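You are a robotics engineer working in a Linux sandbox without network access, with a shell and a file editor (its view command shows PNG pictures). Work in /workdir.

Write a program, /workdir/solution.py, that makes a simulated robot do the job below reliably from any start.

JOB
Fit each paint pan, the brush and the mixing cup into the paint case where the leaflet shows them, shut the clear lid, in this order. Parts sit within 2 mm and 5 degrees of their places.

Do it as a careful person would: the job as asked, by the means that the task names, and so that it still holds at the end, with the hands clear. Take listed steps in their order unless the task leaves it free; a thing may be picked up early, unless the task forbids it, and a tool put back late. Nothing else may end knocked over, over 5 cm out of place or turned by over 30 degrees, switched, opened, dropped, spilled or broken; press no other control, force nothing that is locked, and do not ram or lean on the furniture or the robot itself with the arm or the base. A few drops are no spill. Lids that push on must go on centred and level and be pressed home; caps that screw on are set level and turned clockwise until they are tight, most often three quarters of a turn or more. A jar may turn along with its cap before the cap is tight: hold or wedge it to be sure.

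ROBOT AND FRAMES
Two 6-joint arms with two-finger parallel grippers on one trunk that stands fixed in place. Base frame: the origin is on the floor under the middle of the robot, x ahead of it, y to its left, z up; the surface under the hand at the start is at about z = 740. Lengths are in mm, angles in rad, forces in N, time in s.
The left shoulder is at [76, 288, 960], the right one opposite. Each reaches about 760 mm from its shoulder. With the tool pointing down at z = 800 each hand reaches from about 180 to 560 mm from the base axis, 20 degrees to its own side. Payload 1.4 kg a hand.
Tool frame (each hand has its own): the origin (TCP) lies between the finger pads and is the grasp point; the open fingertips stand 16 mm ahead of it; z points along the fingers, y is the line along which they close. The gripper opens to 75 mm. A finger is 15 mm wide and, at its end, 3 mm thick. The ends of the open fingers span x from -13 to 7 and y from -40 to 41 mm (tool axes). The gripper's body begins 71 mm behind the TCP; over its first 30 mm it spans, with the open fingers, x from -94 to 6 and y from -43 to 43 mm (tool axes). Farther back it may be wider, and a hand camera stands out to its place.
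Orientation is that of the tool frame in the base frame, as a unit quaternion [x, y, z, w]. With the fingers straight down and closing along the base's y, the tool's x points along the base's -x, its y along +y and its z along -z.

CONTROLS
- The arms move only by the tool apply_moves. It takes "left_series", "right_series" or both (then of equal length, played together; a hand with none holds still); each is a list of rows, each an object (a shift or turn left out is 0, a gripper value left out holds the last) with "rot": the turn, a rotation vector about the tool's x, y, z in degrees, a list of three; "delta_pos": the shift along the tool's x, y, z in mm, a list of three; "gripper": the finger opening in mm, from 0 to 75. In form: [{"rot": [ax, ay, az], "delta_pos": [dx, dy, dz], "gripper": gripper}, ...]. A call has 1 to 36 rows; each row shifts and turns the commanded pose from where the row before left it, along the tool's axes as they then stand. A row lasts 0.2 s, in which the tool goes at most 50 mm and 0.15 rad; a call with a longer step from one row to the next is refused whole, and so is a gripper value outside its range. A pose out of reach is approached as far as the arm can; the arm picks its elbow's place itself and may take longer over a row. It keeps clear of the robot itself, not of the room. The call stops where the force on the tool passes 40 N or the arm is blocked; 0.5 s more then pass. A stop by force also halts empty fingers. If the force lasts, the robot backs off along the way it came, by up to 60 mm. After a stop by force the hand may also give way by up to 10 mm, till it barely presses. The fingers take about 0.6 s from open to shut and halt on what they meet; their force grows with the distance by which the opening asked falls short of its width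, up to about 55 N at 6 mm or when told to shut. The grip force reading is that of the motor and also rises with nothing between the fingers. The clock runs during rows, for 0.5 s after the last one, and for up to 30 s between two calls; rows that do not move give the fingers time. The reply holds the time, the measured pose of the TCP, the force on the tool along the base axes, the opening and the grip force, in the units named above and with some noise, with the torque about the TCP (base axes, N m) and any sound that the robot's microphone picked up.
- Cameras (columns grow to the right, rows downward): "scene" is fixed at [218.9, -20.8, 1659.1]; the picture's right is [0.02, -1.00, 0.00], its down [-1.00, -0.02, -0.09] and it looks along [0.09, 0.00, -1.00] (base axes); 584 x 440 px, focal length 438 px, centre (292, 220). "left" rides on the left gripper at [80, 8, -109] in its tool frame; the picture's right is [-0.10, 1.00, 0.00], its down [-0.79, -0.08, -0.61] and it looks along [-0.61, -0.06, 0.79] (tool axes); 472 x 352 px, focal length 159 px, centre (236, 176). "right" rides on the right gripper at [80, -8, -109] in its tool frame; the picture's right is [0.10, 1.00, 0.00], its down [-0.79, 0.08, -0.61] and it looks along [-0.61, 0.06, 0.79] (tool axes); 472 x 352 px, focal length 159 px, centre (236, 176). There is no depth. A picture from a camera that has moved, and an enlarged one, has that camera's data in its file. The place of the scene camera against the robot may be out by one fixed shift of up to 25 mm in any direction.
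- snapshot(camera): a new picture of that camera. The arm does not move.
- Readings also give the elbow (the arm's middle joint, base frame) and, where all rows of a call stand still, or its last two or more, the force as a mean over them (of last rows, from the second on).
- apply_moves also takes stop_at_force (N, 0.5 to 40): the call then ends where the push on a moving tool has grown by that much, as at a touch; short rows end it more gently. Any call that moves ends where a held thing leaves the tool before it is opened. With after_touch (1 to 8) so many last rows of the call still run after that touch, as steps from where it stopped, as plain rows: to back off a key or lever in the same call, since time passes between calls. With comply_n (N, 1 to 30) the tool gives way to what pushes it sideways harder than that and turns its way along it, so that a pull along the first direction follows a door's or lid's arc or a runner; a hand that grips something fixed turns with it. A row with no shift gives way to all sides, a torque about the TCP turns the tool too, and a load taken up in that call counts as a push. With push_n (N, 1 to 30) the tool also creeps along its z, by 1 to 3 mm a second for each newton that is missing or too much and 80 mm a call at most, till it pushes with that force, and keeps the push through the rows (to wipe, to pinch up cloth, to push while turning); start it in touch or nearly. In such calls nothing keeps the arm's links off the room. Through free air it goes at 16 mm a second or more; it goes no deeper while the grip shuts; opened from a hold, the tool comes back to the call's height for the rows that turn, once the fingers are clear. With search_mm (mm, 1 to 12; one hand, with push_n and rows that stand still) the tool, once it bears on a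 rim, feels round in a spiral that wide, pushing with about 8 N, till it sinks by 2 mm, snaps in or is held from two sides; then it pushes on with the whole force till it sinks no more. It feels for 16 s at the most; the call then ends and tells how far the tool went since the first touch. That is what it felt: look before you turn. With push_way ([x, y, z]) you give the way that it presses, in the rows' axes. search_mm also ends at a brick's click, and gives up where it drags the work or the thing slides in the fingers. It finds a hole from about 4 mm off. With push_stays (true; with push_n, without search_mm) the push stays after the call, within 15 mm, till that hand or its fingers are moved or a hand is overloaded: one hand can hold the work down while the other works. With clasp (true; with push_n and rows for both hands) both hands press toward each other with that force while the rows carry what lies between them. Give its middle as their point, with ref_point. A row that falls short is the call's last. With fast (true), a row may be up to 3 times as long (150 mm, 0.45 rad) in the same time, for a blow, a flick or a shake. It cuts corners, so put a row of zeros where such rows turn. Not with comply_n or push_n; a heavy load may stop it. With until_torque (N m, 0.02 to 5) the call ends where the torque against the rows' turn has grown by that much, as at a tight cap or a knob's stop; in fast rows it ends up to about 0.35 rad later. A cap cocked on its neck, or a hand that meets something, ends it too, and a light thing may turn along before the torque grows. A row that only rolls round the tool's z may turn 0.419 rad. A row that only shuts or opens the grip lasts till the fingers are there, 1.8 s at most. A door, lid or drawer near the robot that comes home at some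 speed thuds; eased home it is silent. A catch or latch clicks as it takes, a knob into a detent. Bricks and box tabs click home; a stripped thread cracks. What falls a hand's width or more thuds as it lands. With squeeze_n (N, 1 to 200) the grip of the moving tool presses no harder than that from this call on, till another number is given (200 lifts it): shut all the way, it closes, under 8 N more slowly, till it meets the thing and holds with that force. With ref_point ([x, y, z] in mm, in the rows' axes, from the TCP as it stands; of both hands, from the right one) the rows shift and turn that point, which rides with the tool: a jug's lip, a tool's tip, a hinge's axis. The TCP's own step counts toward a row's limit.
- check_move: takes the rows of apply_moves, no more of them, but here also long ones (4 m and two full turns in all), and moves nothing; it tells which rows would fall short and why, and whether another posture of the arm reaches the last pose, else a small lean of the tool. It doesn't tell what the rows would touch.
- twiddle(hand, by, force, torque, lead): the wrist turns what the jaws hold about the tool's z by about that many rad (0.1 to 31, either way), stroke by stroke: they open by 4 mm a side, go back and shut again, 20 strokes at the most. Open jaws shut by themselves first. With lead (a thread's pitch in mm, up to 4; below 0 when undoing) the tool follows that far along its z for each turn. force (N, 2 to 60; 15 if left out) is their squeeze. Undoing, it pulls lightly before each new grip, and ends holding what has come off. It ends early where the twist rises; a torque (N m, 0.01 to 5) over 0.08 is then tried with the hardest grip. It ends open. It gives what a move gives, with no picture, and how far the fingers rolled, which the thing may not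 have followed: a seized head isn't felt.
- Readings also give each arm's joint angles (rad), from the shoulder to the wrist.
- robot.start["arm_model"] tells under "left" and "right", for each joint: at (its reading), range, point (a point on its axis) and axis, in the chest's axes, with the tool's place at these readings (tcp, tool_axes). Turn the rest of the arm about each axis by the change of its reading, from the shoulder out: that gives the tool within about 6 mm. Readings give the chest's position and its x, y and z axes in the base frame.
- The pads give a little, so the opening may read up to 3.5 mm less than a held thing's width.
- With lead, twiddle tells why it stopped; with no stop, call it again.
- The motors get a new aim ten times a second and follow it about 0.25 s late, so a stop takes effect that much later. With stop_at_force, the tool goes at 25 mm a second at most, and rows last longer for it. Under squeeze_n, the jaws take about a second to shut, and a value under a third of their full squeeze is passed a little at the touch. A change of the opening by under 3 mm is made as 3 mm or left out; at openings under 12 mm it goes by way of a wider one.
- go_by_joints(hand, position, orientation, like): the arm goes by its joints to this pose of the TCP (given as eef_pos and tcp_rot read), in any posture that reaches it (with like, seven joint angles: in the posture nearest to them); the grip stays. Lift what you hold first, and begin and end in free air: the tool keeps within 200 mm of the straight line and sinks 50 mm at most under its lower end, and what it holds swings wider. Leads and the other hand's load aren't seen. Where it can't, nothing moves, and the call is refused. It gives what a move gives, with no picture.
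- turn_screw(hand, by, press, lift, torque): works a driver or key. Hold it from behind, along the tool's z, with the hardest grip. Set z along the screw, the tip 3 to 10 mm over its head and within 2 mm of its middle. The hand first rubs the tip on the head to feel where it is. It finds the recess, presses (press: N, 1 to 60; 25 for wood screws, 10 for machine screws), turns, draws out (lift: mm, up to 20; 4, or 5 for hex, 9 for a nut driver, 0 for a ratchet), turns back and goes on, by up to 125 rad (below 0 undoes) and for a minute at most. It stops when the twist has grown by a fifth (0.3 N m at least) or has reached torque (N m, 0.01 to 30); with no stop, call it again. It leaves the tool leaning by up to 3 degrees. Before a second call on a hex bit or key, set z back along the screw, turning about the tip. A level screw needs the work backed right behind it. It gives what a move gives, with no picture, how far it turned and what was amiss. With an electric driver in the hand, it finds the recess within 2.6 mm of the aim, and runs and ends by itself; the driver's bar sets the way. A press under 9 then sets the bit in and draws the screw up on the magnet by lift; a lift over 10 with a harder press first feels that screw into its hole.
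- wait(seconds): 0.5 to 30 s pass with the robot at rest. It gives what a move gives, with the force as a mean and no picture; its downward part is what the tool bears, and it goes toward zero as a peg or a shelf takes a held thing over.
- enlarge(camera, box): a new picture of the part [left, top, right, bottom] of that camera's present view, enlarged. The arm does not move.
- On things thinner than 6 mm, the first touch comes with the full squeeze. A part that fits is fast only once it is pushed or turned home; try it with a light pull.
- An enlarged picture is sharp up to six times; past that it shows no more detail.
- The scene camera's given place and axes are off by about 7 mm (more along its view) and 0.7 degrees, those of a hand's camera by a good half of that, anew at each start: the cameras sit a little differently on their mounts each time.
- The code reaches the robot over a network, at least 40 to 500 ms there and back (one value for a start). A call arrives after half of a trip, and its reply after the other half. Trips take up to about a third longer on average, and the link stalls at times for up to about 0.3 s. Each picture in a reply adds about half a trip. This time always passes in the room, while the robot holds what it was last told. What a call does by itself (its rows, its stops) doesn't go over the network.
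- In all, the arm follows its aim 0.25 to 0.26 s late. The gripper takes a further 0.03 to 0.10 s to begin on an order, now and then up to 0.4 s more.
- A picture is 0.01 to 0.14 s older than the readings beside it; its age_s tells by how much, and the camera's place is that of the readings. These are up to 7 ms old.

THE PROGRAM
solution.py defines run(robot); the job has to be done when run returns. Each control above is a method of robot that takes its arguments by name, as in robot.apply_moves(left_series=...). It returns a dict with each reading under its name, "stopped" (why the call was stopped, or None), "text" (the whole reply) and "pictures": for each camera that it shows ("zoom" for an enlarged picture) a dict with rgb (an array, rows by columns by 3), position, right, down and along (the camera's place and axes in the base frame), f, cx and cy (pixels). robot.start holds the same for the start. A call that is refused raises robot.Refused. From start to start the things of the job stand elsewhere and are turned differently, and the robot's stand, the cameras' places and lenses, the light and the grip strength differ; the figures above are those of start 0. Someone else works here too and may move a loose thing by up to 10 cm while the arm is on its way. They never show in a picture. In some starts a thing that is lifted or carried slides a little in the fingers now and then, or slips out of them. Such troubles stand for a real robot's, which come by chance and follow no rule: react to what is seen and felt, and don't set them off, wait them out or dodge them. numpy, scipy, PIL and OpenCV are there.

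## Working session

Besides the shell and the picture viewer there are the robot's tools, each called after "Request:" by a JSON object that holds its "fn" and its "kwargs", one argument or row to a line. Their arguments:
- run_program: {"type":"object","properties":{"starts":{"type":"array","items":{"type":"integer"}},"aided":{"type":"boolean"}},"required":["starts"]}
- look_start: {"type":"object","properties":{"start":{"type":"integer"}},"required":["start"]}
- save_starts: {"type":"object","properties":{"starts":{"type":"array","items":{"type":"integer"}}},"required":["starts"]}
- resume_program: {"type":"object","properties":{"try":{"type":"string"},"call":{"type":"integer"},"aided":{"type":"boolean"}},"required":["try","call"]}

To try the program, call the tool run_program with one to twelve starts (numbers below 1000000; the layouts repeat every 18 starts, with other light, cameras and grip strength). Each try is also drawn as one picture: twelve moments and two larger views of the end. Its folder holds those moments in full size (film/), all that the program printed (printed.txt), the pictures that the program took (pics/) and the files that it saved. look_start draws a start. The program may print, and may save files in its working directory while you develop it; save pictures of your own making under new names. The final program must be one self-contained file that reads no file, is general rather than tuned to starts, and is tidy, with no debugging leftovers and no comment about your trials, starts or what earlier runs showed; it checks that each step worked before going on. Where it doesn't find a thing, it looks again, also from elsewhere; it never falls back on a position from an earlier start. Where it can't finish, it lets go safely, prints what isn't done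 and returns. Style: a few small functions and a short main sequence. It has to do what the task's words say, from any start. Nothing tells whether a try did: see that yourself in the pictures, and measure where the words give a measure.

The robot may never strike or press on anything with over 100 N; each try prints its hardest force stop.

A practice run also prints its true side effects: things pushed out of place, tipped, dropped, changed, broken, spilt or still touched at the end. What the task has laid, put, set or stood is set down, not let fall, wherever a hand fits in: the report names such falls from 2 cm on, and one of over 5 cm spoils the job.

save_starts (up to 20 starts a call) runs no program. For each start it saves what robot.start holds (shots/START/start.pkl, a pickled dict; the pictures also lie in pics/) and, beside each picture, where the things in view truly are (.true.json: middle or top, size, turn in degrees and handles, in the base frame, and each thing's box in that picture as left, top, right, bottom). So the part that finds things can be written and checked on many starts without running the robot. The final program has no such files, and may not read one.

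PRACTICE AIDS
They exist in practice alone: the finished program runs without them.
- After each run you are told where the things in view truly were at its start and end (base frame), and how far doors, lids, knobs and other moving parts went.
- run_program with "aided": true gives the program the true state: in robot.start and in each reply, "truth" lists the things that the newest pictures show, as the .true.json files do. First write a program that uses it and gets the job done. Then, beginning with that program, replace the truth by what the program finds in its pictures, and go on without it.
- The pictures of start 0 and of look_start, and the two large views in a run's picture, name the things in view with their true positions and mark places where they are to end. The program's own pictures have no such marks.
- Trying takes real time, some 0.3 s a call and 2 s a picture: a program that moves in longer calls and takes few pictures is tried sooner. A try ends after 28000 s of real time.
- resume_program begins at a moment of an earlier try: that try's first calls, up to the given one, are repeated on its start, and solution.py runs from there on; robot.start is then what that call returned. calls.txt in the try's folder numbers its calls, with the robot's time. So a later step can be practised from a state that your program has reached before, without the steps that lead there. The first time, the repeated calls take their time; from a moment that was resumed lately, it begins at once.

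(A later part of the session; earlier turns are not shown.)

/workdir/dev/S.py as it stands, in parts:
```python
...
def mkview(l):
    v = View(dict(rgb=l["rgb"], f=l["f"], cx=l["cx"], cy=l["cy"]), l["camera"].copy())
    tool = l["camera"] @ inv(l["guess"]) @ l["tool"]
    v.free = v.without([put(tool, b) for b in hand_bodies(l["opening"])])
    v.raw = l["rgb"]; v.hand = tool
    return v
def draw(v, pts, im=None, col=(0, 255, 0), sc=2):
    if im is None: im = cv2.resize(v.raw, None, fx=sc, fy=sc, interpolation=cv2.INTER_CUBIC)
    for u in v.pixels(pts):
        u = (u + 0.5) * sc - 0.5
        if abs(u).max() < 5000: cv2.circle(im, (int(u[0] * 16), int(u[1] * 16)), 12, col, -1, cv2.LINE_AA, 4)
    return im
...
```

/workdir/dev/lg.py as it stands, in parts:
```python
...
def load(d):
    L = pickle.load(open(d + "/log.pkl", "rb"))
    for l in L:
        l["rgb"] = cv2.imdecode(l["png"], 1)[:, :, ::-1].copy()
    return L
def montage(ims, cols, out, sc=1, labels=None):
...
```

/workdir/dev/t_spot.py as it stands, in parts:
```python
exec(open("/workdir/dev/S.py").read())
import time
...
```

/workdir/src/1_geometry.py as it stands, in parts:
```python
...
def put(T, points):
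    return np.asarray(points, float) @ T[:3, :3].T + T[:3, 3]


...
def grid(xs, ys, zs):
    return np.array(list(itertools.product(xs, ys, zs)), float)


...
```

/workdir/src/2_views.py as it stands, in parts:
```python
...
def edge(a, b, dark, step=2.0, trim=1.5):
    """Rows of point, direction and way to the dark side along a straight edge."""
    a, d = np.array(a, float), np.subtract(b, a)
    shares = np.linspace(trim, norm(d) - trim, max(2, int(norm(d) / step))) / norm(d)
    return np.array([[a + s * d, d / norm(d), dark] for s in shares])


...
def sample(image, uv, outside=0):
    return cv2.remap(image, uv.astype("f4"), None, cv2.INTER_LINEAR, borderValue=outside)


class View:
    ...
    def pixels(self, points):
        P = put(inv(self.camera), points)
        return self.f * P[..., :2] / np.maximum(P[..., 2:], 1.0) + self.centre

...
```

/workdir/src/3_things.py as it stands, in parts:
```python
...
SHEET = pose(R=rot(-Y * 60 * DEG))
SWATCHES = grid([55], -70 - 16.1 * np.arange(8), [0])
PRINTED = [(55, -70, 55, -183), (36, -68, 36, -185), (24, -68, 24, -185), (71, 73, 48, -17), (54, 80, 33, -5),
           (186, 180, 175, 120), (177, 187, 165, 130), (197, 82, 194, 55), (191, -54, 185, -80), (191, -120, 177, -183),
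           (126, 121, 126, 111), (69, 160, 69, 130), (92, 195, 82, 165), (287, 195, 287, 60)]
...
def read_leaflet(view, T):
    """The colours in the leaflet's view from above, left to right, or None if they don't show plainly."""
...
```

```bash
cd /workdir && cat src/5_bench.py src/6_survey.py dev/hook.py dev/e7.py dev/S.py dev/lg.py
```

```text
# ---------------------------------------------------------------- the bench, and ways through it

HOVER = 36.0
WALLS = [((-46, -120, TABLE), (46, 120, FLOOR)), ((-4, -120, TABLE), (50, 120, 0)), ((-46, -120, TABLE), (-43, 120, 0)),
         ((-46, 110, TABLE), (0, 120, 0)), ((-46, -120, TABLE), (0, -54, 0)), ((-33, 35, TABLE), (-13, 41, 3))]
WOODWORK = [((x - 20, y - 19, TABLE), (x + 20, y + 19, -10)) for x in (-41.5, 41.5) for y in (-114, 114)] + [
    ((-139, -64, TABLE), (-111, 24, -11)), ((-135, -62, TABLE), (-115, -54, 4)), ((-135, 14, TABLE), (-115, 22, 4))]
TOP = ((-232, -560), (400, 560))


class Room:
    """Boxes to keep clear of, each given by a frame and two corners in it."""

    def __init__(self, boxes):
        self.frames = np.array([inv(T @ pose(np.add(low, high) / 2)) for T, low, high in boxes])
        self.halves = np.array([[np.subtract(high, low) / 2] for _, low, high in boxes])

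    def gap(self, points, extra=0.0):
        inside = points @ self.frames[:, :3, :3].transpose(0, 2, 1) + self.frames[:, None, :3, 3]
        return ((abs(inside) - self.halves).max(2) - extra).min()

    def hand_gap(self, T, opening, load=None):
        points, extra = hand_points(2 * round(opening / 2))
        gap = self.gap(put(T, points), extra)
        return gap if load is None else min(gap, self.gap(put(T, load)))


class Bench:
    """The two arms, and what is known of the things before them."""

    def __init__(self, robot):
        self.robot, self.origin = robot, find_origin(robot)
        self.arms = [Arm(robot, side, self.origin) for side in ("left", "right")]
        self.parts, self.sharpness, self.seats = {}, {}, {}
        self.lid, self.leaflet, self.held = LID_OPEN, None, None

    def room(self, without=(), lid=None):
        own, base = np.eye(4), pose(-self.origin)
        boxes = [(own, (-900, -900, -99), (900, 900, TABLE)), (base, (-300, -430, 812), (163, 430, 908))]
        boxes += [(own, *corners) for corners in WALLS + WOODWORK]
        boxes += [(T, kind_of(name).low, kind_of(name).high) for name, T in self.parts.items() if name not in without]
        if "lid" not in without:
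            hinged = lid_pose(self.lid if lid is None else lid)
            boxes += [(hinged, (-96, -122, -1), (0, 122, 14)), (hinged, (-104, -22, 2), (-90, 22, 14))]
        if self.leaflet is None:
            return Room(boxes + [(pose([80, 0, TABLE]) @ SHEET, (0, -400, -200), (305, 400, 0))])
        return Room(boxes + [(self.leaflet @ SHEET, (-10, -216, -150), (310, 216, 4))])

    def covers(self):
        """What hides the table or could be taken for a part, as convex bodies."""
        return [put(self.leaflet @ SHEET, grid([0, 305], [-212, 212], [0])),
                put(lid_pose(self.lid), LABEL_EDGES[:, 0])] + [grid(*zip(*corners)) for corners in WOODWORK]

    def calibrate(self, arm, view):
        near = [kind_of(name).corners(T, 1.0) for name, T in self.parts.items() if norm(T[:2, 3]) < 220]
        held = [kind_of(self.held[0]).corners(arm.tool() @ self.held[1], 4.0)] if self.held else []
        return arm.calibrate(view, near + held)

    def notice(self, view):
        """Notes the loose parts that the view shows, unless a sharper one has shown them there."""
        for name, (T, sharpness) in spot(view, view.without(self.covers())).items():
            known = self.parts.get(name)
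            on_table = (TOP[0] < T[:2, 3]).all() and (T[:2, 3] < TOP[1]).all()
            if on_table and (known is None or sharpness > self.sharpness[name] or norm(T[:3, 3] - known[:3, 3]) > 25):
                self.parts[name], self.sharpness[name] = T, sharpness

    def go(self, arm, goal):
        """Takes the arm to these joint angles, round what is in the way, once the other is out of its way."""
        for other in self.arms:
            if other is not arm:
                self.park(other)
        self.drive(arm, goal)

    def park(self, arm):
        if not arm.parked:
            self.drive(arm, arm.aim(pose(np.array([300, 400 * arm.sign, 980]) - self.origin, downward())))
            arm.parked = True

    def drive(self, arm, goal):
        load = None
        if self.held:
            kind = kind_of(self.held[0])
            load = put(self.held[1], grid(*(np.linspace(a, b, int((b - a) / 13) + 2) for a, b in zip(kind.low, kind.high))))
        arm.parked = False
        for stretch in route(arm, goal, self.room(self.held[:1] if self.held else ()), load):
            arm.travel([(q, 22) for q in stretch], learn=0.3)
        if abs(arm.q - goal).max() > 5 * DEG:
            arm.resume()
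            raise Trouble("the arm did not arrive")

    def look(self, arm, points, distance, normal=Z):
        """Goes to where the hand's camera sees the points, and takes a picture."""
        arm.grip(75)
        self.go(arm, vantage(arm, self.room(), np.array(points, float), distance, normal))
        arm.visited.append(arm.q)
        return arm.picture()


def find_origin(robot):
    """Where the case stands in the base frame, by the first pictures."""
    guess, found = np.array([470.0, 0.0, 740 - TABLE]), []
    for picture in robot.start["pictures"].values():
        view = View(picture, pose(-guess) @ camera_pose(picture))
        case = find_case(view, spread(80, 12, 2.5, 5), view.free)
        found += [case[0][:3, 3] * [1, 1, 0]] if case else []
    if not found:
        raise Trouble("the paint case is not in sight")
    return guess + np.median(found, 0)


def route(arm, goal, room, load):
    """Stretches of joint angles that lead to the goal in free air; a load is kept low if that can be done."""
    gap = lambda q: room.hand_gap(arm.tool(q), arm.opening, load)
    least = min(7.0, gap(arm.q) - 1.5, gap(goal) - 1.5)

    def clear(a, b):
        line = arm.line(a, b)
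        return line if all(gap(q) > least for q in line[::4] + line) else None

    direct = clear(arm.q, goal)
    if direct:
        return [direct]
    ends, trees = np.array([arm.tool(q)[:3, 3] for q in (arm.q, goal)]), ([], [])
    length = lambda q: np.linalg.norm(arm.tool(q)[:3, 3] - ends, axis=1).sum() + 40 * (norm(q - arm.q) + norm(q - goal))
    for rise in (40, 120, 200) if load is None else (0, 0, 10, 60, 150):
        vias = []
        for _ in range(120):
            T = arm.tool(arm.q + RANDOM.uniform() * (goal - arm.q))
            shift = [*RANDOM.normal(0, RANDOM.choice([20, 60, 120]), 2), ends[:, 2].max() - T[2, 3] + RANDOM.uniform(0, rise)]
            q = arm.joints(pose(T[:3, 3] + shift, rot(RANDOM.normal(0, [0.12, 0.12, 0.4])) @ T[:3, :3]))
            vias += [q] if q is not None and gap(q) > 12 else []
        for q in sorted(vias, key=length)[:40]:
            first, last = clear(arm.q, q), clear(q, goal)
            if first and last:
                return [first, last]
            for own, line in enumerate((first, last)):
                if line:
                    trees[own].append((q, line))
                    for other, rest in sorted(trees[1 - own], key=lambda node: norm(node[0] - q))[:2]:
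                        middle = clear(other, q) if own else clear(q, other)
                        if middle:
                            return [rest, middle, line] if own else [line, middle, rest]
    raise Trouble("no free way")


def vantage(arm, room, points, distance, normal):
    """Joint angles from which the camera sees most of the points, face on, and not from where it has looked before."""
    view, centre, options = View(arm.robot.start["pictures"][arm.side], arm.mount), points.mean(0), []
    free = view.without(hand_bodies(75))
    for _ in range(1200):
        R = downward(arm.bearing(centre) + RANDOM.uniform(-1.8, 1.8), RANDOM.uniform(-0.3, 1.0))
        R = rot(cross(-Z, rot(Z * arm.bearing(centre)) @ X) * -RANDOM.uniform(-0.7, 0.1)) @ R
        ray = R @ arm.mount[:3, :3] @ [RANDOM.uniform(-0.8, 0.8), RANDOM.uniform(-0.7, 0), 1]
        T = pose(centre - distance * RANDOM.uniform(0.9, 1.15) * ray / norm(ray) - R @ arm.mount[:3, 3], R)
        q = arm.chain.solve(pose(arm.origin) @ T)
        if arm.easy(q, 1.5):
            stale = max([np.exp(-(norm(q - old) / 0.7) ** 2) for old in arm.visited], default=0)
            seen = view.shows(put(inv(T), points), free).mean()
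            options.append((seen - 0.7 * normal @ ray / norm(ray) - 0.4 * stale - 0.06 * norm(q - arm.q), T))
    for _, T in sorted(options, key=lambda option: -option[0]):
        if room.hand_gap(T, 75) > 25 and arm.joints(T) is not None:
            return arm.joints(T)
    raise Trouble("no place to look from")


# ---------------------------------------------------------------- looking round

def survey(bench):
    """Calibrates both arms by the case, reads the leaflet and notes where the parts lie."""
    views, order = [], None
    for arm in bench.arms:
        fingers = [arm.picture(put(arm.tool(), 5 * Z), 60)]
        for distance in (260, 230, 200, 170):
            view = bench.look(arm, CASE_EDGES[::12, 0], distance)
            if fingers:
                fingers.append(arm.picture(put(arm.tool(), 5 * Z), 60))
                fingers = [] if arm.measure_fingers(fingers) else fingers
                view.camera = arm.camera()
            views += [view] if not fingers and bench.calibrate(arm, view) else []
    for arm in bench.arms[::-1] * 3:
        order = order or study_leaflet(bench, arm)
    if order is None:
        raise Trouble("the leaflet could not be read")
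    bench.seats = {**dict(zip(order, POCKETS)), "brush": BRUSH_SEAT, "cup": CUP_SEAT}
    for view in views:
        bench.notice(view)
    search(bench, PARTS)


def study_leaflet(bench, arm):
    foot = pose([150, 0, TABLE]) if bench.leaflet is None else bench.leaflet
    sheet = put(foot @ SHEET, grid(np.linspace(20, 240, 5), np.linspace(-200, 200, 7), [0]))
    view = bench.look(arm, sheet, 350, (foot @ SHEET)[:3, 2])
    bench.calibrate(arm, view)
    foot, score = find_leaflet(view)
    if score < 0.65:
        return None
    bench.leaflet = foot
    return read_leaflet(arm.picture(put(foot @ SHEET, SWATCHES.mean(0)), 110), foot)


def search(bench, names, near=(0, 0)):
    """Looks over the table, outward from a place, until the named parts are found."""
    regions = grid([-130, 20, 160], [-400, -240, -80, 80, 240, 400], [TABLE])
    for centre in sorted(regions, key=lambda p: norm(p[:2] - near)):
        if all(name in bench.parts for name in names):
            return
        arm = min(bench.arms, key=lambda a: norm((centre + a.origin - a.chain.point[0])[:2]) + 120 * a.parked)
        try:
            view = bench.look(arm, centre + grid([-80, 0, 80], [-90, 0, 90], [0]), 240)
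        except Trouble:
            continue
        bench.calibrate(arm, view)
        bench.notice(view)
        bench.notice(arm.picture(centre, 150))


# ---- dev hooks
import pickle, time, traceback
np.set_printoptions(precision=2, suppress=True, linewidth=220, legacy="1.25")
LOG = []
STATE = {}
_picture = Arm.picture
def _pic(self, at=None, half=80.0):
    v = _picture(self, at, half)
    tag = "/".join(f.name for f in traceback.extract_stack()[-4:-1])
    b = STATE.get("bench")
    LOG.append(dict(view=v, tag=tag, side=self.side, q=self.q.copy(), tool=self.tool(), guess=v.camera.copy(), opening=self.opening, t=self.reply["t"], truth=self.reply.get("truth"), mount=self.mount.copy(), fix=self.fix.copy(),
        parts=dict(b.parts), held=b.held, leaflet=b.leaflet, lid=b.lid, origin=b.origin))
    return v
Arm.picture = _pic
_binit = Bench.__init__
def _bi(self, robot):
    _binit(self, robot); STATE["bench"] = self
Bench.__init__ = _bi
_vinit = View.__init__
def _vi(self, picture, camera):
    _vinit(self, picture, camera); self.raw = picture
View.__init__ = _vi
def dump():
    out = []
    for l in LOG:
        l = dict(l); v = l.pop("view")
        l.update(png=cv2.imencode(".png", np.ascontiguousarray(v.raw["rgb"][:, :, ::-1]))[1], f=v.f, cx=v.raw["cx"], cy=v.raw["cy"], camera=v.camera)
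        out.append(l)
    pickle.dump(out, open("log.pkl", "wb"))
def truths(reply):
    tr = {t["name"].replace(" paint pan", "").replace("paint ", "").replace("mixing ", ""): t for t in reply.get("truth") or []}
    STATE.setdefault("truth", {}).update(tr); tr = STATE["truth"]
    if "case" not in tr: return {}
    o = np.array([*tr["case"]["centre"][:2], 756])
    return {n: (np.array([*t["centre"][:2], t["foot_top_z"][0]]) - o, t["yaw"], t["tilt"]) for n, t in tr.items() if "yaw" in t}
def say(*a):
    b = STATE.get("bench")
    print(f"[{max(x.reply['t'] for x in b.arms):.0f}s #{len(LOG)}]" if b else "", *a)
_cal = Arm.calibrate
def _c(self, view, covered=()):
    g = view.camera; ok = _cal(self, view, covered)
    if STATE.get("verbose", 1) > 1 or not ok or norm((view.camera - g)[:3, 3]) > 4: say("  cal", self.side, ok, twist(view.camera @ inv(g)) * [1, 1, 1, 57, 57, 57])
    return ok
Arm.calibrate = _c
_mf = Arm.measure_fingers
def _m(self, views):
    m = self.mount[:3, 3].copy(); ok = _mf(self, views); say("  fingers", self.side, ok, self.mount[:3, 3] - m); return ok
Arm.measure_fingers = _m
_fl = find_leaflet
def find_leaflet(view):
    T, s = _fl(view); say("  leaflet", T[:3, 3], round(heading(T) / DEG), round(s, 2)); return T, s
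_route = route
def route(*a):
    t = time.time(); r = _route(*a)
    if len(r) > 1: say("  route", len(r), [a[0].tool(s[-1])[:3, 3].round() for s in r], f"{time.time() - t:.1f}s")
    return r
def run(robot):
    try:
        bench = Bench(robot); say("origin", bench.origin)
        STATE["verbose"] = 2; truths(robot.start)
        survey(bench)
        tr = truths(bench.arms[0].reply); tr = truths(bench.arms[1].reply)
        say(list(bench.seats), tr.get("leaflet"))
        for n in PARTS:
            if n in bench.parts and n in tr: print(n, (bench.parts[n][:2, 3] - tr[n][0][:2]).round(1), round(wrap(heading(bench.parts[n]) - tr[n][1] * DEG, 2 * np.pi / kind_of(n).turns) / DEG), round(bench.sharpness[n], 1))
            else: print(n, "?", n in bench.parts)
    finally:
        dump()
import glob, sys, pickle, json
import numpy as np
src = "".join(open(f).read() for f in sorted(glob.glob("/workdir/src/[0-9]_*.py")))
exec(compile(src, "src", "exec"))
sys.path.insert(0, "/workdir/dev")
from lg import load, montage
np.set_printoptions(precision=2, suppress=True, linewidth=200)
def mkview(l):
    v = View(dict(rgb=l["rgb"], f=l["f"], cx=l["cx"], cy=l["cy"]), l["camera"].copy())
    tool = l["camera"] @ inv(l["guess"]) @ l["tool"]
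    v.free = v.without([put(tool, b) for b in hand_bodies(l["opening"])])
    v.raw = l["rgb"]; v.hand = tool
    return v
def draw(v, pts, im=None, col=(0, 255, 0), sc=2):
    if im is None: im = cv2.resize(v.raw, None, fx=sc, fy=sc, interpolation=cv2.INTER_CUBIC)
    for u in v.pixels(pts):
        u = (u + 0.5) * sc - 0.5
        if abs(u).max() < 5000: cv2.circle(im, (int(u[0] * 16), int(u[1] * 16)), 12, col, -1, cv2.LINE_AA, 4)
    return im
def rect(v, T, xs, ys, z, s=0.25, g=10):
    gx, gy = np.meshgrid(np.arange(*xs, s), np.arange(*ys, s), indexing="ij")
    r = sample(v.raw, v.pixels(put(T, np.stack([gx, gy, z + 0 * gx], -1))))
    if g:
        for x in range(xs[0], xs[1], g): r[int((x - xs[0]) / s), ::4] = (255, 0, 255)
        for y in range(ys[0], ys[1], g): r[::4, int((y - ys[0]) / s)] = (255, 0, 255)
    return r
def alltruth(s):
    out = {}
    for c in ("scene", "left", "right"):
        tr = json.load(open(f"/workdir/shots/{s}/pics/000_{c}.true.json"))
        tr = tr if isinstance(tr, list) else [v for v in tr.values() if isinstance(v, list)][0]
        for t in tr: out[t["name"]] = t
    c = out["paint case"]["centre"]; o = np.array([c[0], c[1], 756.])
    P = {}
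    for n, t in out.items():
        if "yaw" in t: P[n.replace(" paint pan", "").replace("paint ", "").replace("mixing ", "")] = pose([t["centre"][0] - o[0], t["centre"][1] - o[1], -16], rot(Z * t["yaw"] * DEG))
    return o, P
def scene(s):
    st = pickle.load(open(f"/workdir/shots/{s}/start.pkl", "rb")); p = st["pictures"]["scene"]
    o, P = alltruth(s)
    v = View(p, pose(-o) @ camera_pose(p)); v.raw = p["rgb"]
    T, _ = find_case(v, spread(25, 15, 2, 2), v.free); v.camera = inv(T) @ v.camera
    return v, o, P
def startview(s, cam):
    st = pickle.load(open(f"/workdir/shots/{s}/start.pkl", "rb")); p = st["pictures"][cam]
    o, P = alltruth(s)
    v = View(p, pose(-o) @ camera_pose(p)); v.raw = p["rgb"]
    if cam != "scene":
        tool = pose(-o) @ pose(st[cam + "_eef_pos"], Rotation.from_quat(st[cam + "_tcp_rot"]).as_matrix())
        v.free = v.without([put(tool, b) for b in hand_bodies(75)])
    T, _ = find_case(v, spread(25, 15, 2.5, 3), v.free); v.camera = inv(T) @ v.camera
    return v, o, P
def startviews():
    import os
    f = "/workdir/dev/sv.pkl"
    if not os.path.exists(f):
        out = []
        for s in range(18):
            for cam in ("scene", "left", "right"):
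                v, o, P = startview(s, cam)
                out.append((s, cam, v.raw, v.f, v.centre, v.camera, v.free.astype("u1"), o, P))
        pickle.dump(out, open(f, "wb"))
    for s, cam, raw, f, c, T, free, o, P in pickle.load(open(f, "rb")):
        v = View(dict(rgb=raw, f=f, cx=c[0] + .5, cy=c[1] + .5), T); v.raw = raw; v.free = free.astype("f4")
        yield s, cam, v, o, P
import pickle, sys, cv2, numpy as np
def load(d):
    L = pickle.load(open(d + "/log.pkl", "rb"))
    for l in L:
        l["rgb"] = cv2.imdecode(l["png"], 1)[:, :, ::-1].copy()
    return L
def montage(ims, cols, out, sc=1, labels=None):
    ims=[cv2.resize(np.ascontiguousarray(i),None,fx=sc,fy=sc,interpolation=cv2.INTER_CUBIC if sc>1 else cv2.INTER_AREA) for i in ims]
    H=max(i.shape[0] for i in ims);W=max(i.shape[1] for i in ims)
    rows=(len(ims)+cols-1)//cols
    M=np.zeros((rows*H,cols*W,3),np.uint8)
    for j,im in enumerate(ims):
        if labels: cv2.putText(im,str(labels[j]),(3,14),0,0.45,(255,255,0),1)
        M[(j//cols)*H:(j//cols)*H+im.shape[0],(j%cols)*W:(j%cols)*W+im.shape[1]]=im
    cv2.imwrite(out,M[:,:,::-1])
if __name__=="__main__":
    L=load(sys.argv[1]); idx=eval(sys.argv[2]) if len(sys.argv)>2 else range(len(L))
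    idx=[i for i in idx if i<len(L)]
    for i in idx: print(i,L[i]["tag"],L[i]["side"],round(L[i]["f"]),L[i]["camera"][:3,3].round())
    montage([L[i]["rgb"] for i in idx], int(sys.argv[3]) if len(sys.argv)>3 else 4,"view/m.png",float(sys.argv[4]) if len(sys.argv)>4 else 1,[f"{i} {L[i]['tag']}" for i in idx])
```

```bash
cd /workdir && cat runs/013_start17/printed.txt; python dev/lg.py runs/013_start17 "range(10,30)" 4 0.9
```

```text
[0s #0] origin [571.14  92.64 756.  ]
[15s #3]   fingers left True [-2.52  1.17 -0.3 ]
[15s #3]   cal left True [ 8.24 -2.07  0.61  2.31  0.58 -2.61]
[24s #4]   cal left True [-0.53  1.24 -3.16  0.13  0.42 -0.18]
[45s #5]   cal left True [-2.87 -2.85  0.56  0.2   0.52 -0.09]
[55s #6]   cal left True [ 0.42 -0.    0.59  0.02 -0.05  0.1 ]
[75s #9]   fingers right True [ 1.61 -4.06  3.62]
[75s #9]   cal right True [ -0.79 -24.67 -13.4   -1.9    3.54  -0.34]
[85s #10]   cal right True [-1.02 -0.03 -3.77 -0.14  0.23  0.38]
[100s #11]   cal right True [ 1.2  -1.31 -1.49  0.45  0.15  0.43]
[105s #12]   cal right True [-1.29  2.36 -1.61 -0.07  0.14  0.35]
[120s #13]   cal right False [0. 0. 0. 0. 0. 0.]
[120s #13]   leaflet [131.36  86.92 -14.26] -2 0.88
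[144s #15]   cal left False [ 0. -0. -0.  0.  0.  0.]
[144s #15]   leaflet [137.45  93.   -18.26] -1 0.87
[166s #17]   cal right False [ 0. -0. -0.  0.  0.  0.]
[166s #17]   leaflet [131.47  85.1  -17.97] 0 0.87
[186s #19]   cal left True [ 0.33  0.09  1.45 -0.07 -0.19  0.13]
[186s #19]   leaflet [112.54  96.11 -12.92] -5 0.89
[206s #21]   cal right False [-0. -0. -0.  0.  0.  0.]
[206s #21]   leaflet [133.86  83.54 -11.84] -1 0.88
[226s #23]   cal left False [ 0. -0. -0.  0.  0.  0.]
[226s #23]   leaflet [126.    98.22 -16.75] -5 0.88
Traceback (most recent call last):
  File "solution.py", line 976, in run
    survey(bench)
    ~~~~~~^^^^^^^
  File "solution.py", line 881, in survey
    raise Trouble("the leaflet could not be read")
<run_path>.Trouble: the leaflet could not be read
10 run/survey/look right 159 [  6. -78. 194.]
11 run/survey/look right 159 [   1. -110.  149.]
12 survey/study_leaflet/look right 159 [-137.  -69.  154.]
13 run/survey/study_leaflet right 512 [-137.  -69.  154.]
14 survey/study_leaflet/look left 159 [-185.   91.  236.]
15 run/survey/study_leaflet left 642 [-185.   91.  236.]
16 survey/study_leaflet/look right 159 [-134.  -39.  211.]
17 run/survey/study_leaflet right 632 [-134.  -39.  211.]
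18 survey/study_leaflet/look left 159 [-152.  207.  242.]
19 run/survey/study_leaflet left 823 [-152.  207.  243.]
20 survey/study_leaflet/look right 159 [-168.  -32.  213.]
21 run/survey/study_leaflet right 614 [-168.  -32.  213.]
22 survey/study_leaflet/look left 159 [-139.  102.  281.]
23 run/survey/study_leaflet left 652 [-139.  102.  281.]
```

View /workdir/view/m.png

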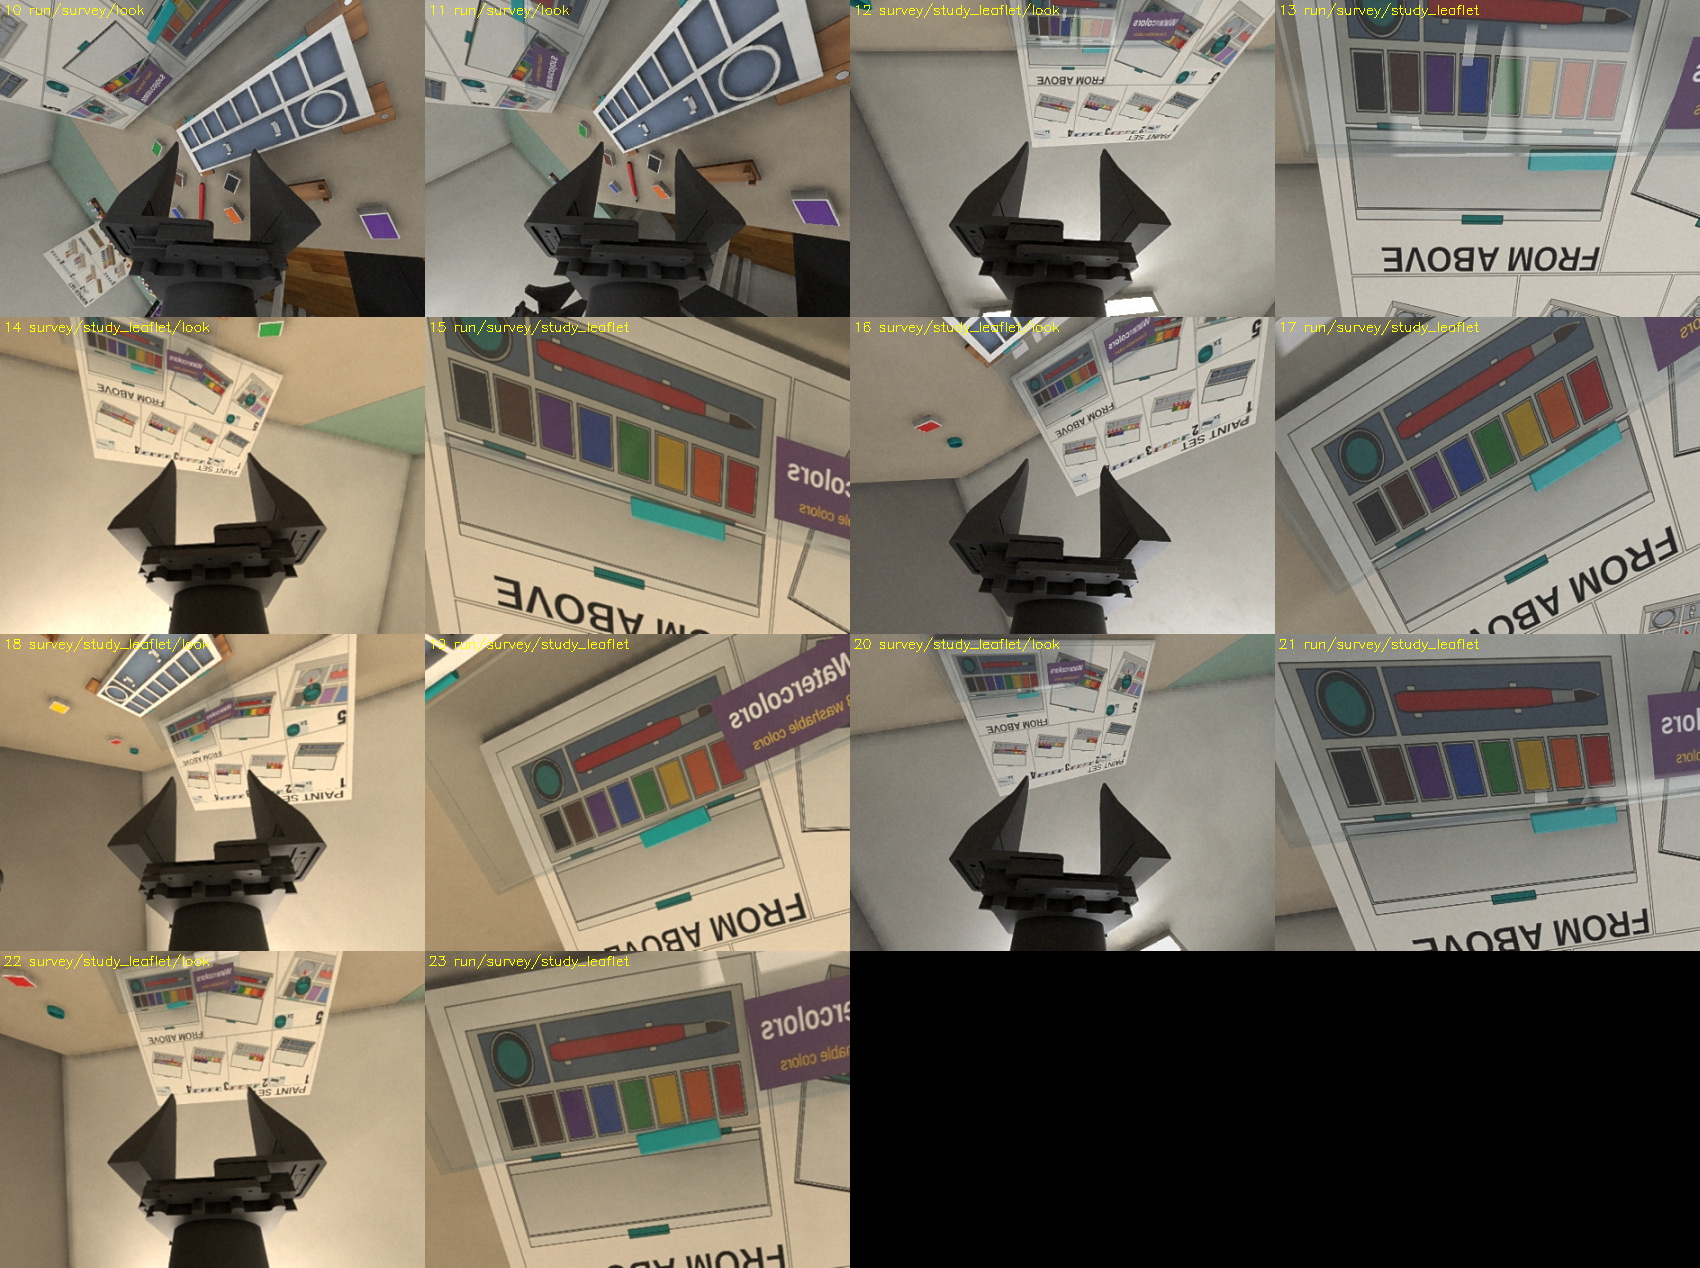

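```bash
cd /workdir && cat > dev/t_lf2.py <<'EOF'
exec(open("/workdir/dev/S.py").read())
ims=[]
for run in ("013_start17","013_start0"):
    L=load("runs/"+run)
    for i,l in enumerate(L):
        if l["tag"].endswith("study_leaflet"):
            v=mkview(l); T=l["leaflet"]
            im=draw(v, put(T@SHEET,SWATCHES), sc=1)
            im=draw(v, put(T@SHEET,np.concatenate([edge((*s[:2], 0), (*s[2:], 0), Z, 8, 0)[:, 0] for s in PRINTED])), im, (255,0,0), sc=1)
            ims.append(im); print(run,i,read_leaflet(v,T))
            places = put(T @ SHEET, SWATCHES[:, None] + grid([-5, 0, 5], [-2, 0, 2], [0]))
            paper = put(T @ SHEET, grid([90, 98, 146], np.linspace(-70, -185, 6), [0]))
            light = np.median(sample(v.rgb, v.pixels(paper)[None]))
            print(light, (np.median(sample(v.rgb, v.pixels(places)), 1)/light*1.5).round(2).tolist())
montage(ims,3,"view/m.png")
EOF
python dev/t_lf2.py
```

```text
013_start17 13 None
163.34964 [[1.5499999523162842, 1.2999999523162842, 1.2799999713897705], [1.649999976158142, 1.3600000143051147, 1.2699999809265137], [1.6299999952316284, 1.5099999904632568, 1.2599999904632568], [1.2899999618530273, 1.4199999570846558, 1.2799999713897705], [0.8600000143051147, 0.8899999856948853, 0.9900000095367432], [0.8899999856948853, 0.9100000262260437, 0.8600000143051147], [0.6800000071525574, 0.6899999976158142, 0.6499999761581421], [0.550000011920929, 0.8100000023841858, 0.7599999904632568]]
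013_start17 15 None
137.1216 [[1.3899999856948853, 1.059999942779541, 0.8600000143051147], [1.6100000143051147, 1.440000057220459, 1.2200000286102295], [1.4600000381469727, 1.2200000286102295, 0.8999999761581421], [1.440000057220459, 1.3300000429153442, 1.1200000047683716], [1.6699999570846558, 1.5499999523162842, 1.2899999618530273], [1.0299999713897705, 0.9599999785423279, 1.0], [1.0199999809265137, 0.8899999856948853, 0.9100000262260437], [1.059999942779541, 1.0700000524520874, 0.8899999856948853]]
013_start17 17 None
153.39557 [[1.1100000143051147, 0.5099999904632568, 0.5099999904632568], [1.2899999618530273, 0.699999988079071, 0.49000000953674316], [1.2599999904632568, 1.059999942779541, 0.4699999988079071], [0.5, 0.8399999737739563, 0.550000011920929], [0.5099999904632568, 0.5899999737739563, 0.9900000095367432], [0.6600000262260437, 0.550000011920929, 0.8500000238418579], [0.7699999809265137, 0.7400000095367432, 0.7099999785423279], [0.5699999928474426, 0.7200000286102295, 0.699999988079071]]
013_start17 19 None
162.85803 [[1.0700000524520874, 0.5600000023841858, 0.5299999713897705], [1.3899999856948853, 0.7099999785423279, 0.44999998807907104], [1.3899999856948853, 1.0700000524520874, 0.4399999976158142], [0.5799999833106995, 0.8600000143051147, 0.5], [0.5799999833106995, 0.6200000047683716, 0.8899999856948853], [0.7699999809265137, 0.5600000023841858, 0.7699999809265137], [0.7200000286102295, 0.550000011920929, 0.44999998807907104], [0.5600000023841858, 0.5199999809265137, 0.44999998807907104]]
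013_start17 21 None
127.6432 [[1.2799999713897705, 0.6100000143051147, 0.5899999737739563], [1.4500000476837158, 0.7900000214576721, 0.5699999928474426], [1.4500000476837158, 1.2000000476837158, 0.5400000214576721], [0.5899999737739563, 0.9399999976158142, 0.6399999856948853], [0.5699999928474426, 0.6700000166893005, 1.1100000143051147], [0.8600000143051147, 0.8299999833106995, 0.9700000286102295], [0.699999988079071, 0.800000011920929, 0.7900000214576721], [0.6100000143051147, 0.8199999928474426, 0.7699999809265137]]
013_start17 23 None
130.86008 [[1.3300000429153442, 1.0099999904632568, 0.8399999737739563], [1.1299999952316284, 0.9700000286102295, 0.7799999713897705], [1.2899999618530273, 1.149999976158142, 0.7599999904632568], [1.159999966621399, 1.0199999809265137, 0.75], [0.9300000071525574, 0.9700000286102295, 0.8899999856948853], [1.1200000047683716, 1.0, 0.9399999976158142], [1.090000033378601, 0.9700000286102295, 0.8100000023841858], [1.090000033378601, 1.0, 0.8199999928474426]]
013_start0 13 None
123.39447 [[1.7999999523162842, 1.2100000381469727, 1.1100000143051147], [1.2999999523162842, 1.2200000286102295, 1.1100000143051147], [2.2200000286102295, 1.75, 1.5299999713897705], [2.0799999237060547, 1.9900000095367432, 1.8700000047683716], [2.140000104904175, 2.0399999618530273, 1.899999976158142], [2.119999885559082, 2.0199999809265137, 1.8899999856948853], [2.1700000762939453, 2.069999933242798, 1.9299999475479126], [0.9100000262260437, 1.149999976158142, 1.1299999952316284]]
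013_start0 15 None
166.9163 [[1.0299999713897705, 0.8399999737739563, 0.7699999809265137], [1.2400000095367432, 0.7699999809265137, 0.6800000071525574], [1.3700000047683716, 1.2000000476837158, 0.6600000262260437], [0.550000011920929, 0.8799999952316284, 0.550000011920929], [0.4399999976158142, 0.5400000214576721, 1.0499999523162842], [0.6499999761581421, 0.41999998688697815, 0.8799999952316284], [0.6200000047683716, 0.4399999976158142, 0.3700000047683716], [0.3799999952316284, 0.3799999952316284, 0.3799999952316284]]
013_start0 17 ['red', 'orange', 'yellow', 'green', 'blue', 'purple', 'brown', 'black']
139.30797 [[1.2899999618530273, 0.3499999940395355, 0.33000001311302185], [1.5399999618530273, 0.6399999856948853, 0.28999999165534973], [1.5299999713897705, 1.1399999856948853, 0.25], [0.3400000035762787, 0.8299999833106995, 0.3799999952316284], [0.3400000035762787, 0.47999998927116394, 0.9900000095367432], [0.6499999761581421, 0.3700000047683716, 0.8299999833106995], [0.6100000143051147, 0.4000000059604645, 0.33000001311302185], [0.3400000035762787, 0.3199999928474426, 0.3199999928474426]]
```

View /workdir/view/m.png

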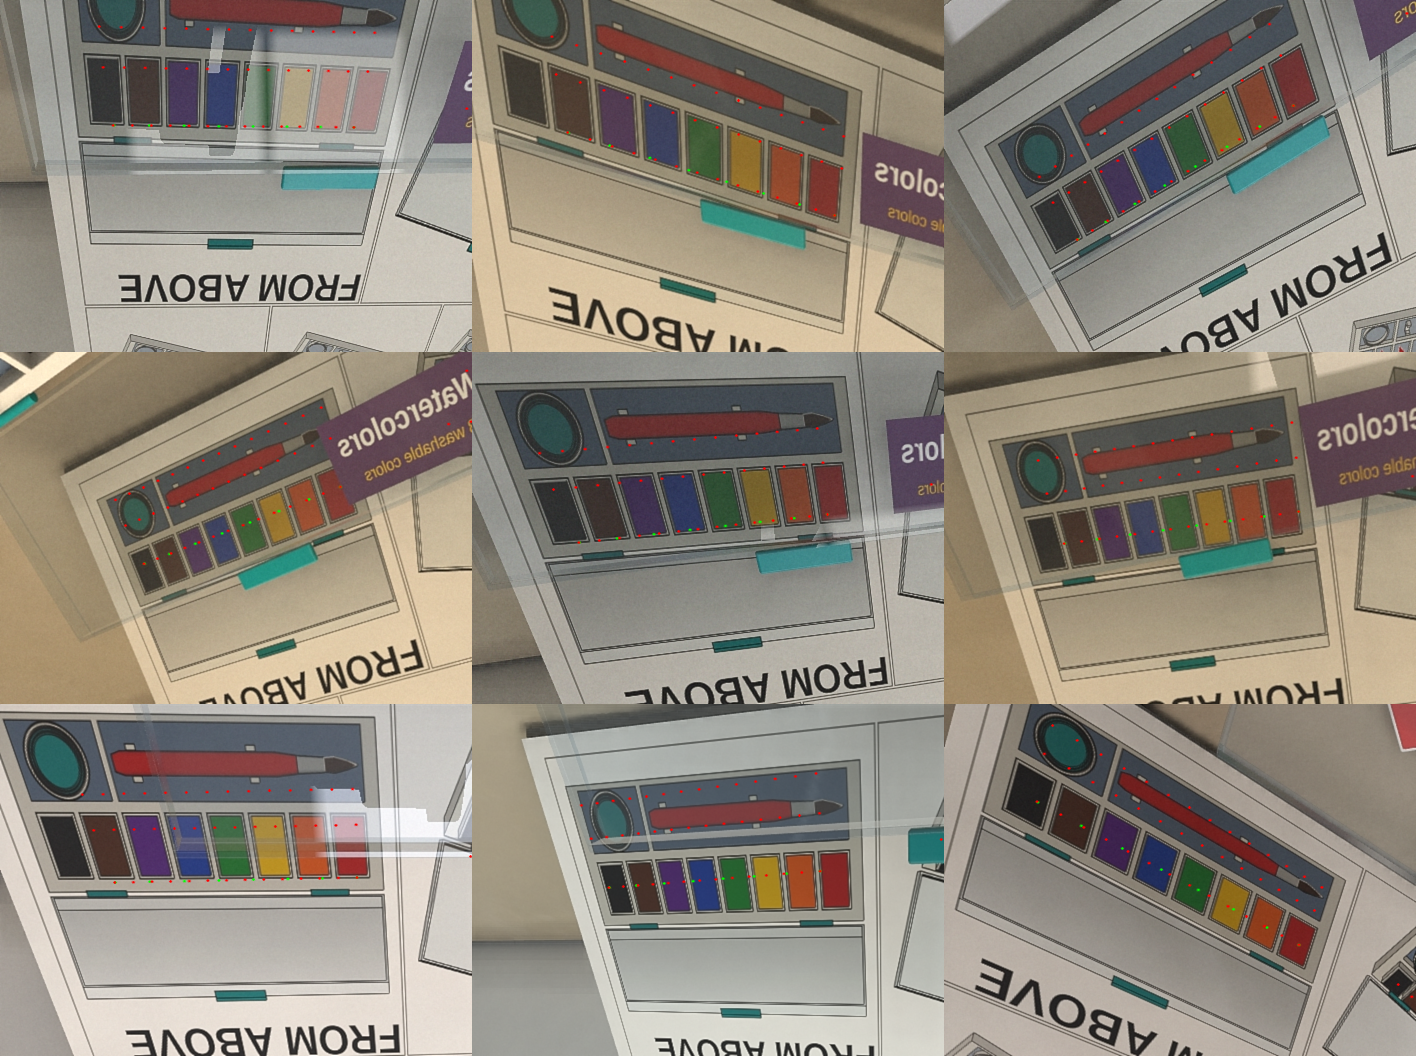

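```bash
cd /workdir && cat dev/t_spot.py; python - <<'EOF'
exec(open("/workdir/dev/S.py").read())
ims=[]
for s in (0,3,5,11,13,17):
    st = pickle.load(open(f"/workdir/shots/{s}/start.pkl", "rb")); p = st["pictures"]["scene"]; ims.append(p["rgb"]); print(s,p["position"],p["along"],p["f"])
montage(ims,3,"view/m.png")
EOF
ls runs/002_start1/pics | head -30
```

```text
exec(open("/workdir/dev/S.py").read())
import time
seen = {}
for s, cam, v, o, P in startviews():
    t = time.time(); T, score = find_leaflet(v); order = read_leaflet(v, T); t1 = time.time() - t
    if cam == "scene": LF = T
    err = twist(inv(P["leaflet"] @ pose(R=rot(Z * np.pi / 2)) @ pose([-99.5, 0, 0])) @ T) * [1, 1, 1, 57, 57, 57] if "leaflet" in P else T[:3, 3]
    bodies = [put(LF @ SHEET, grid([0, 305], [-212, 212], [0])), grid([-61, 61], [-133, 133], [-16, -10]), grid([-139, -111], [-64, 24], [-16, 3]), put(lid_pose(LID_OPEN), LABEL_EDGES[:, 0])]
    free = v.without(bodies)
    t = time.time(); F = spot(v, free); t2 = time.time() - t
    msg = []
    for n, (T, sh) in F.items():
        d = twist(inv(P[n]) @ T); k = kind_of(n); a = wrap(d[5], 2 * np.pi / k.turns) / DEG * (k is not CUP)
        if norm(d[:2]) > 5 or abs(a) > 5: msg.append(f"{n} {d[:2].round()} {a:.0f}")
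        seen.setdefault(s, set()).add(n)
    miss = [n for n in P if n not in F and n not in ("case", "leaflet") and v.shows(kind_of(n).corners(P[n]), free).all()]
    print(s, cam, f"leaf {score:.2f}", err.round(), "ok" if order == PAINTS else order, f"{t1:.1f} {t2:.1f}", len(F), "BAD" * bool(msg), msg, "miss", miss)
print({s: set(PAINTS + ["cup", "brush"]) - v for s, v in seen.items()})
0 [ 218.9  -20.8 1659.1] [ 0.09  0.   -1.  ] 438.1
3 [ 184.6  629.8 1450.6] [ 0.34 -0.63 -0.7 ] 492.2
5 [ 198.8  691.8 1289.3] [ 0.28 -0.76 -0.59] 555.5
11 [  29.   697.5 1227.1] [ 0.4  -0.78 -0.49] 591.7
13 [ 165.   -96.3 1728.5] [ 0.18  0.17 -0.97] 597.0
17 [  92.1  978.7 1596.6] [ 0.35 -0.72 -0.6 ] 604.4
000_left.json
000_left.png
000_right.json
000_right.png
000_scene.json
000_scene.png
```

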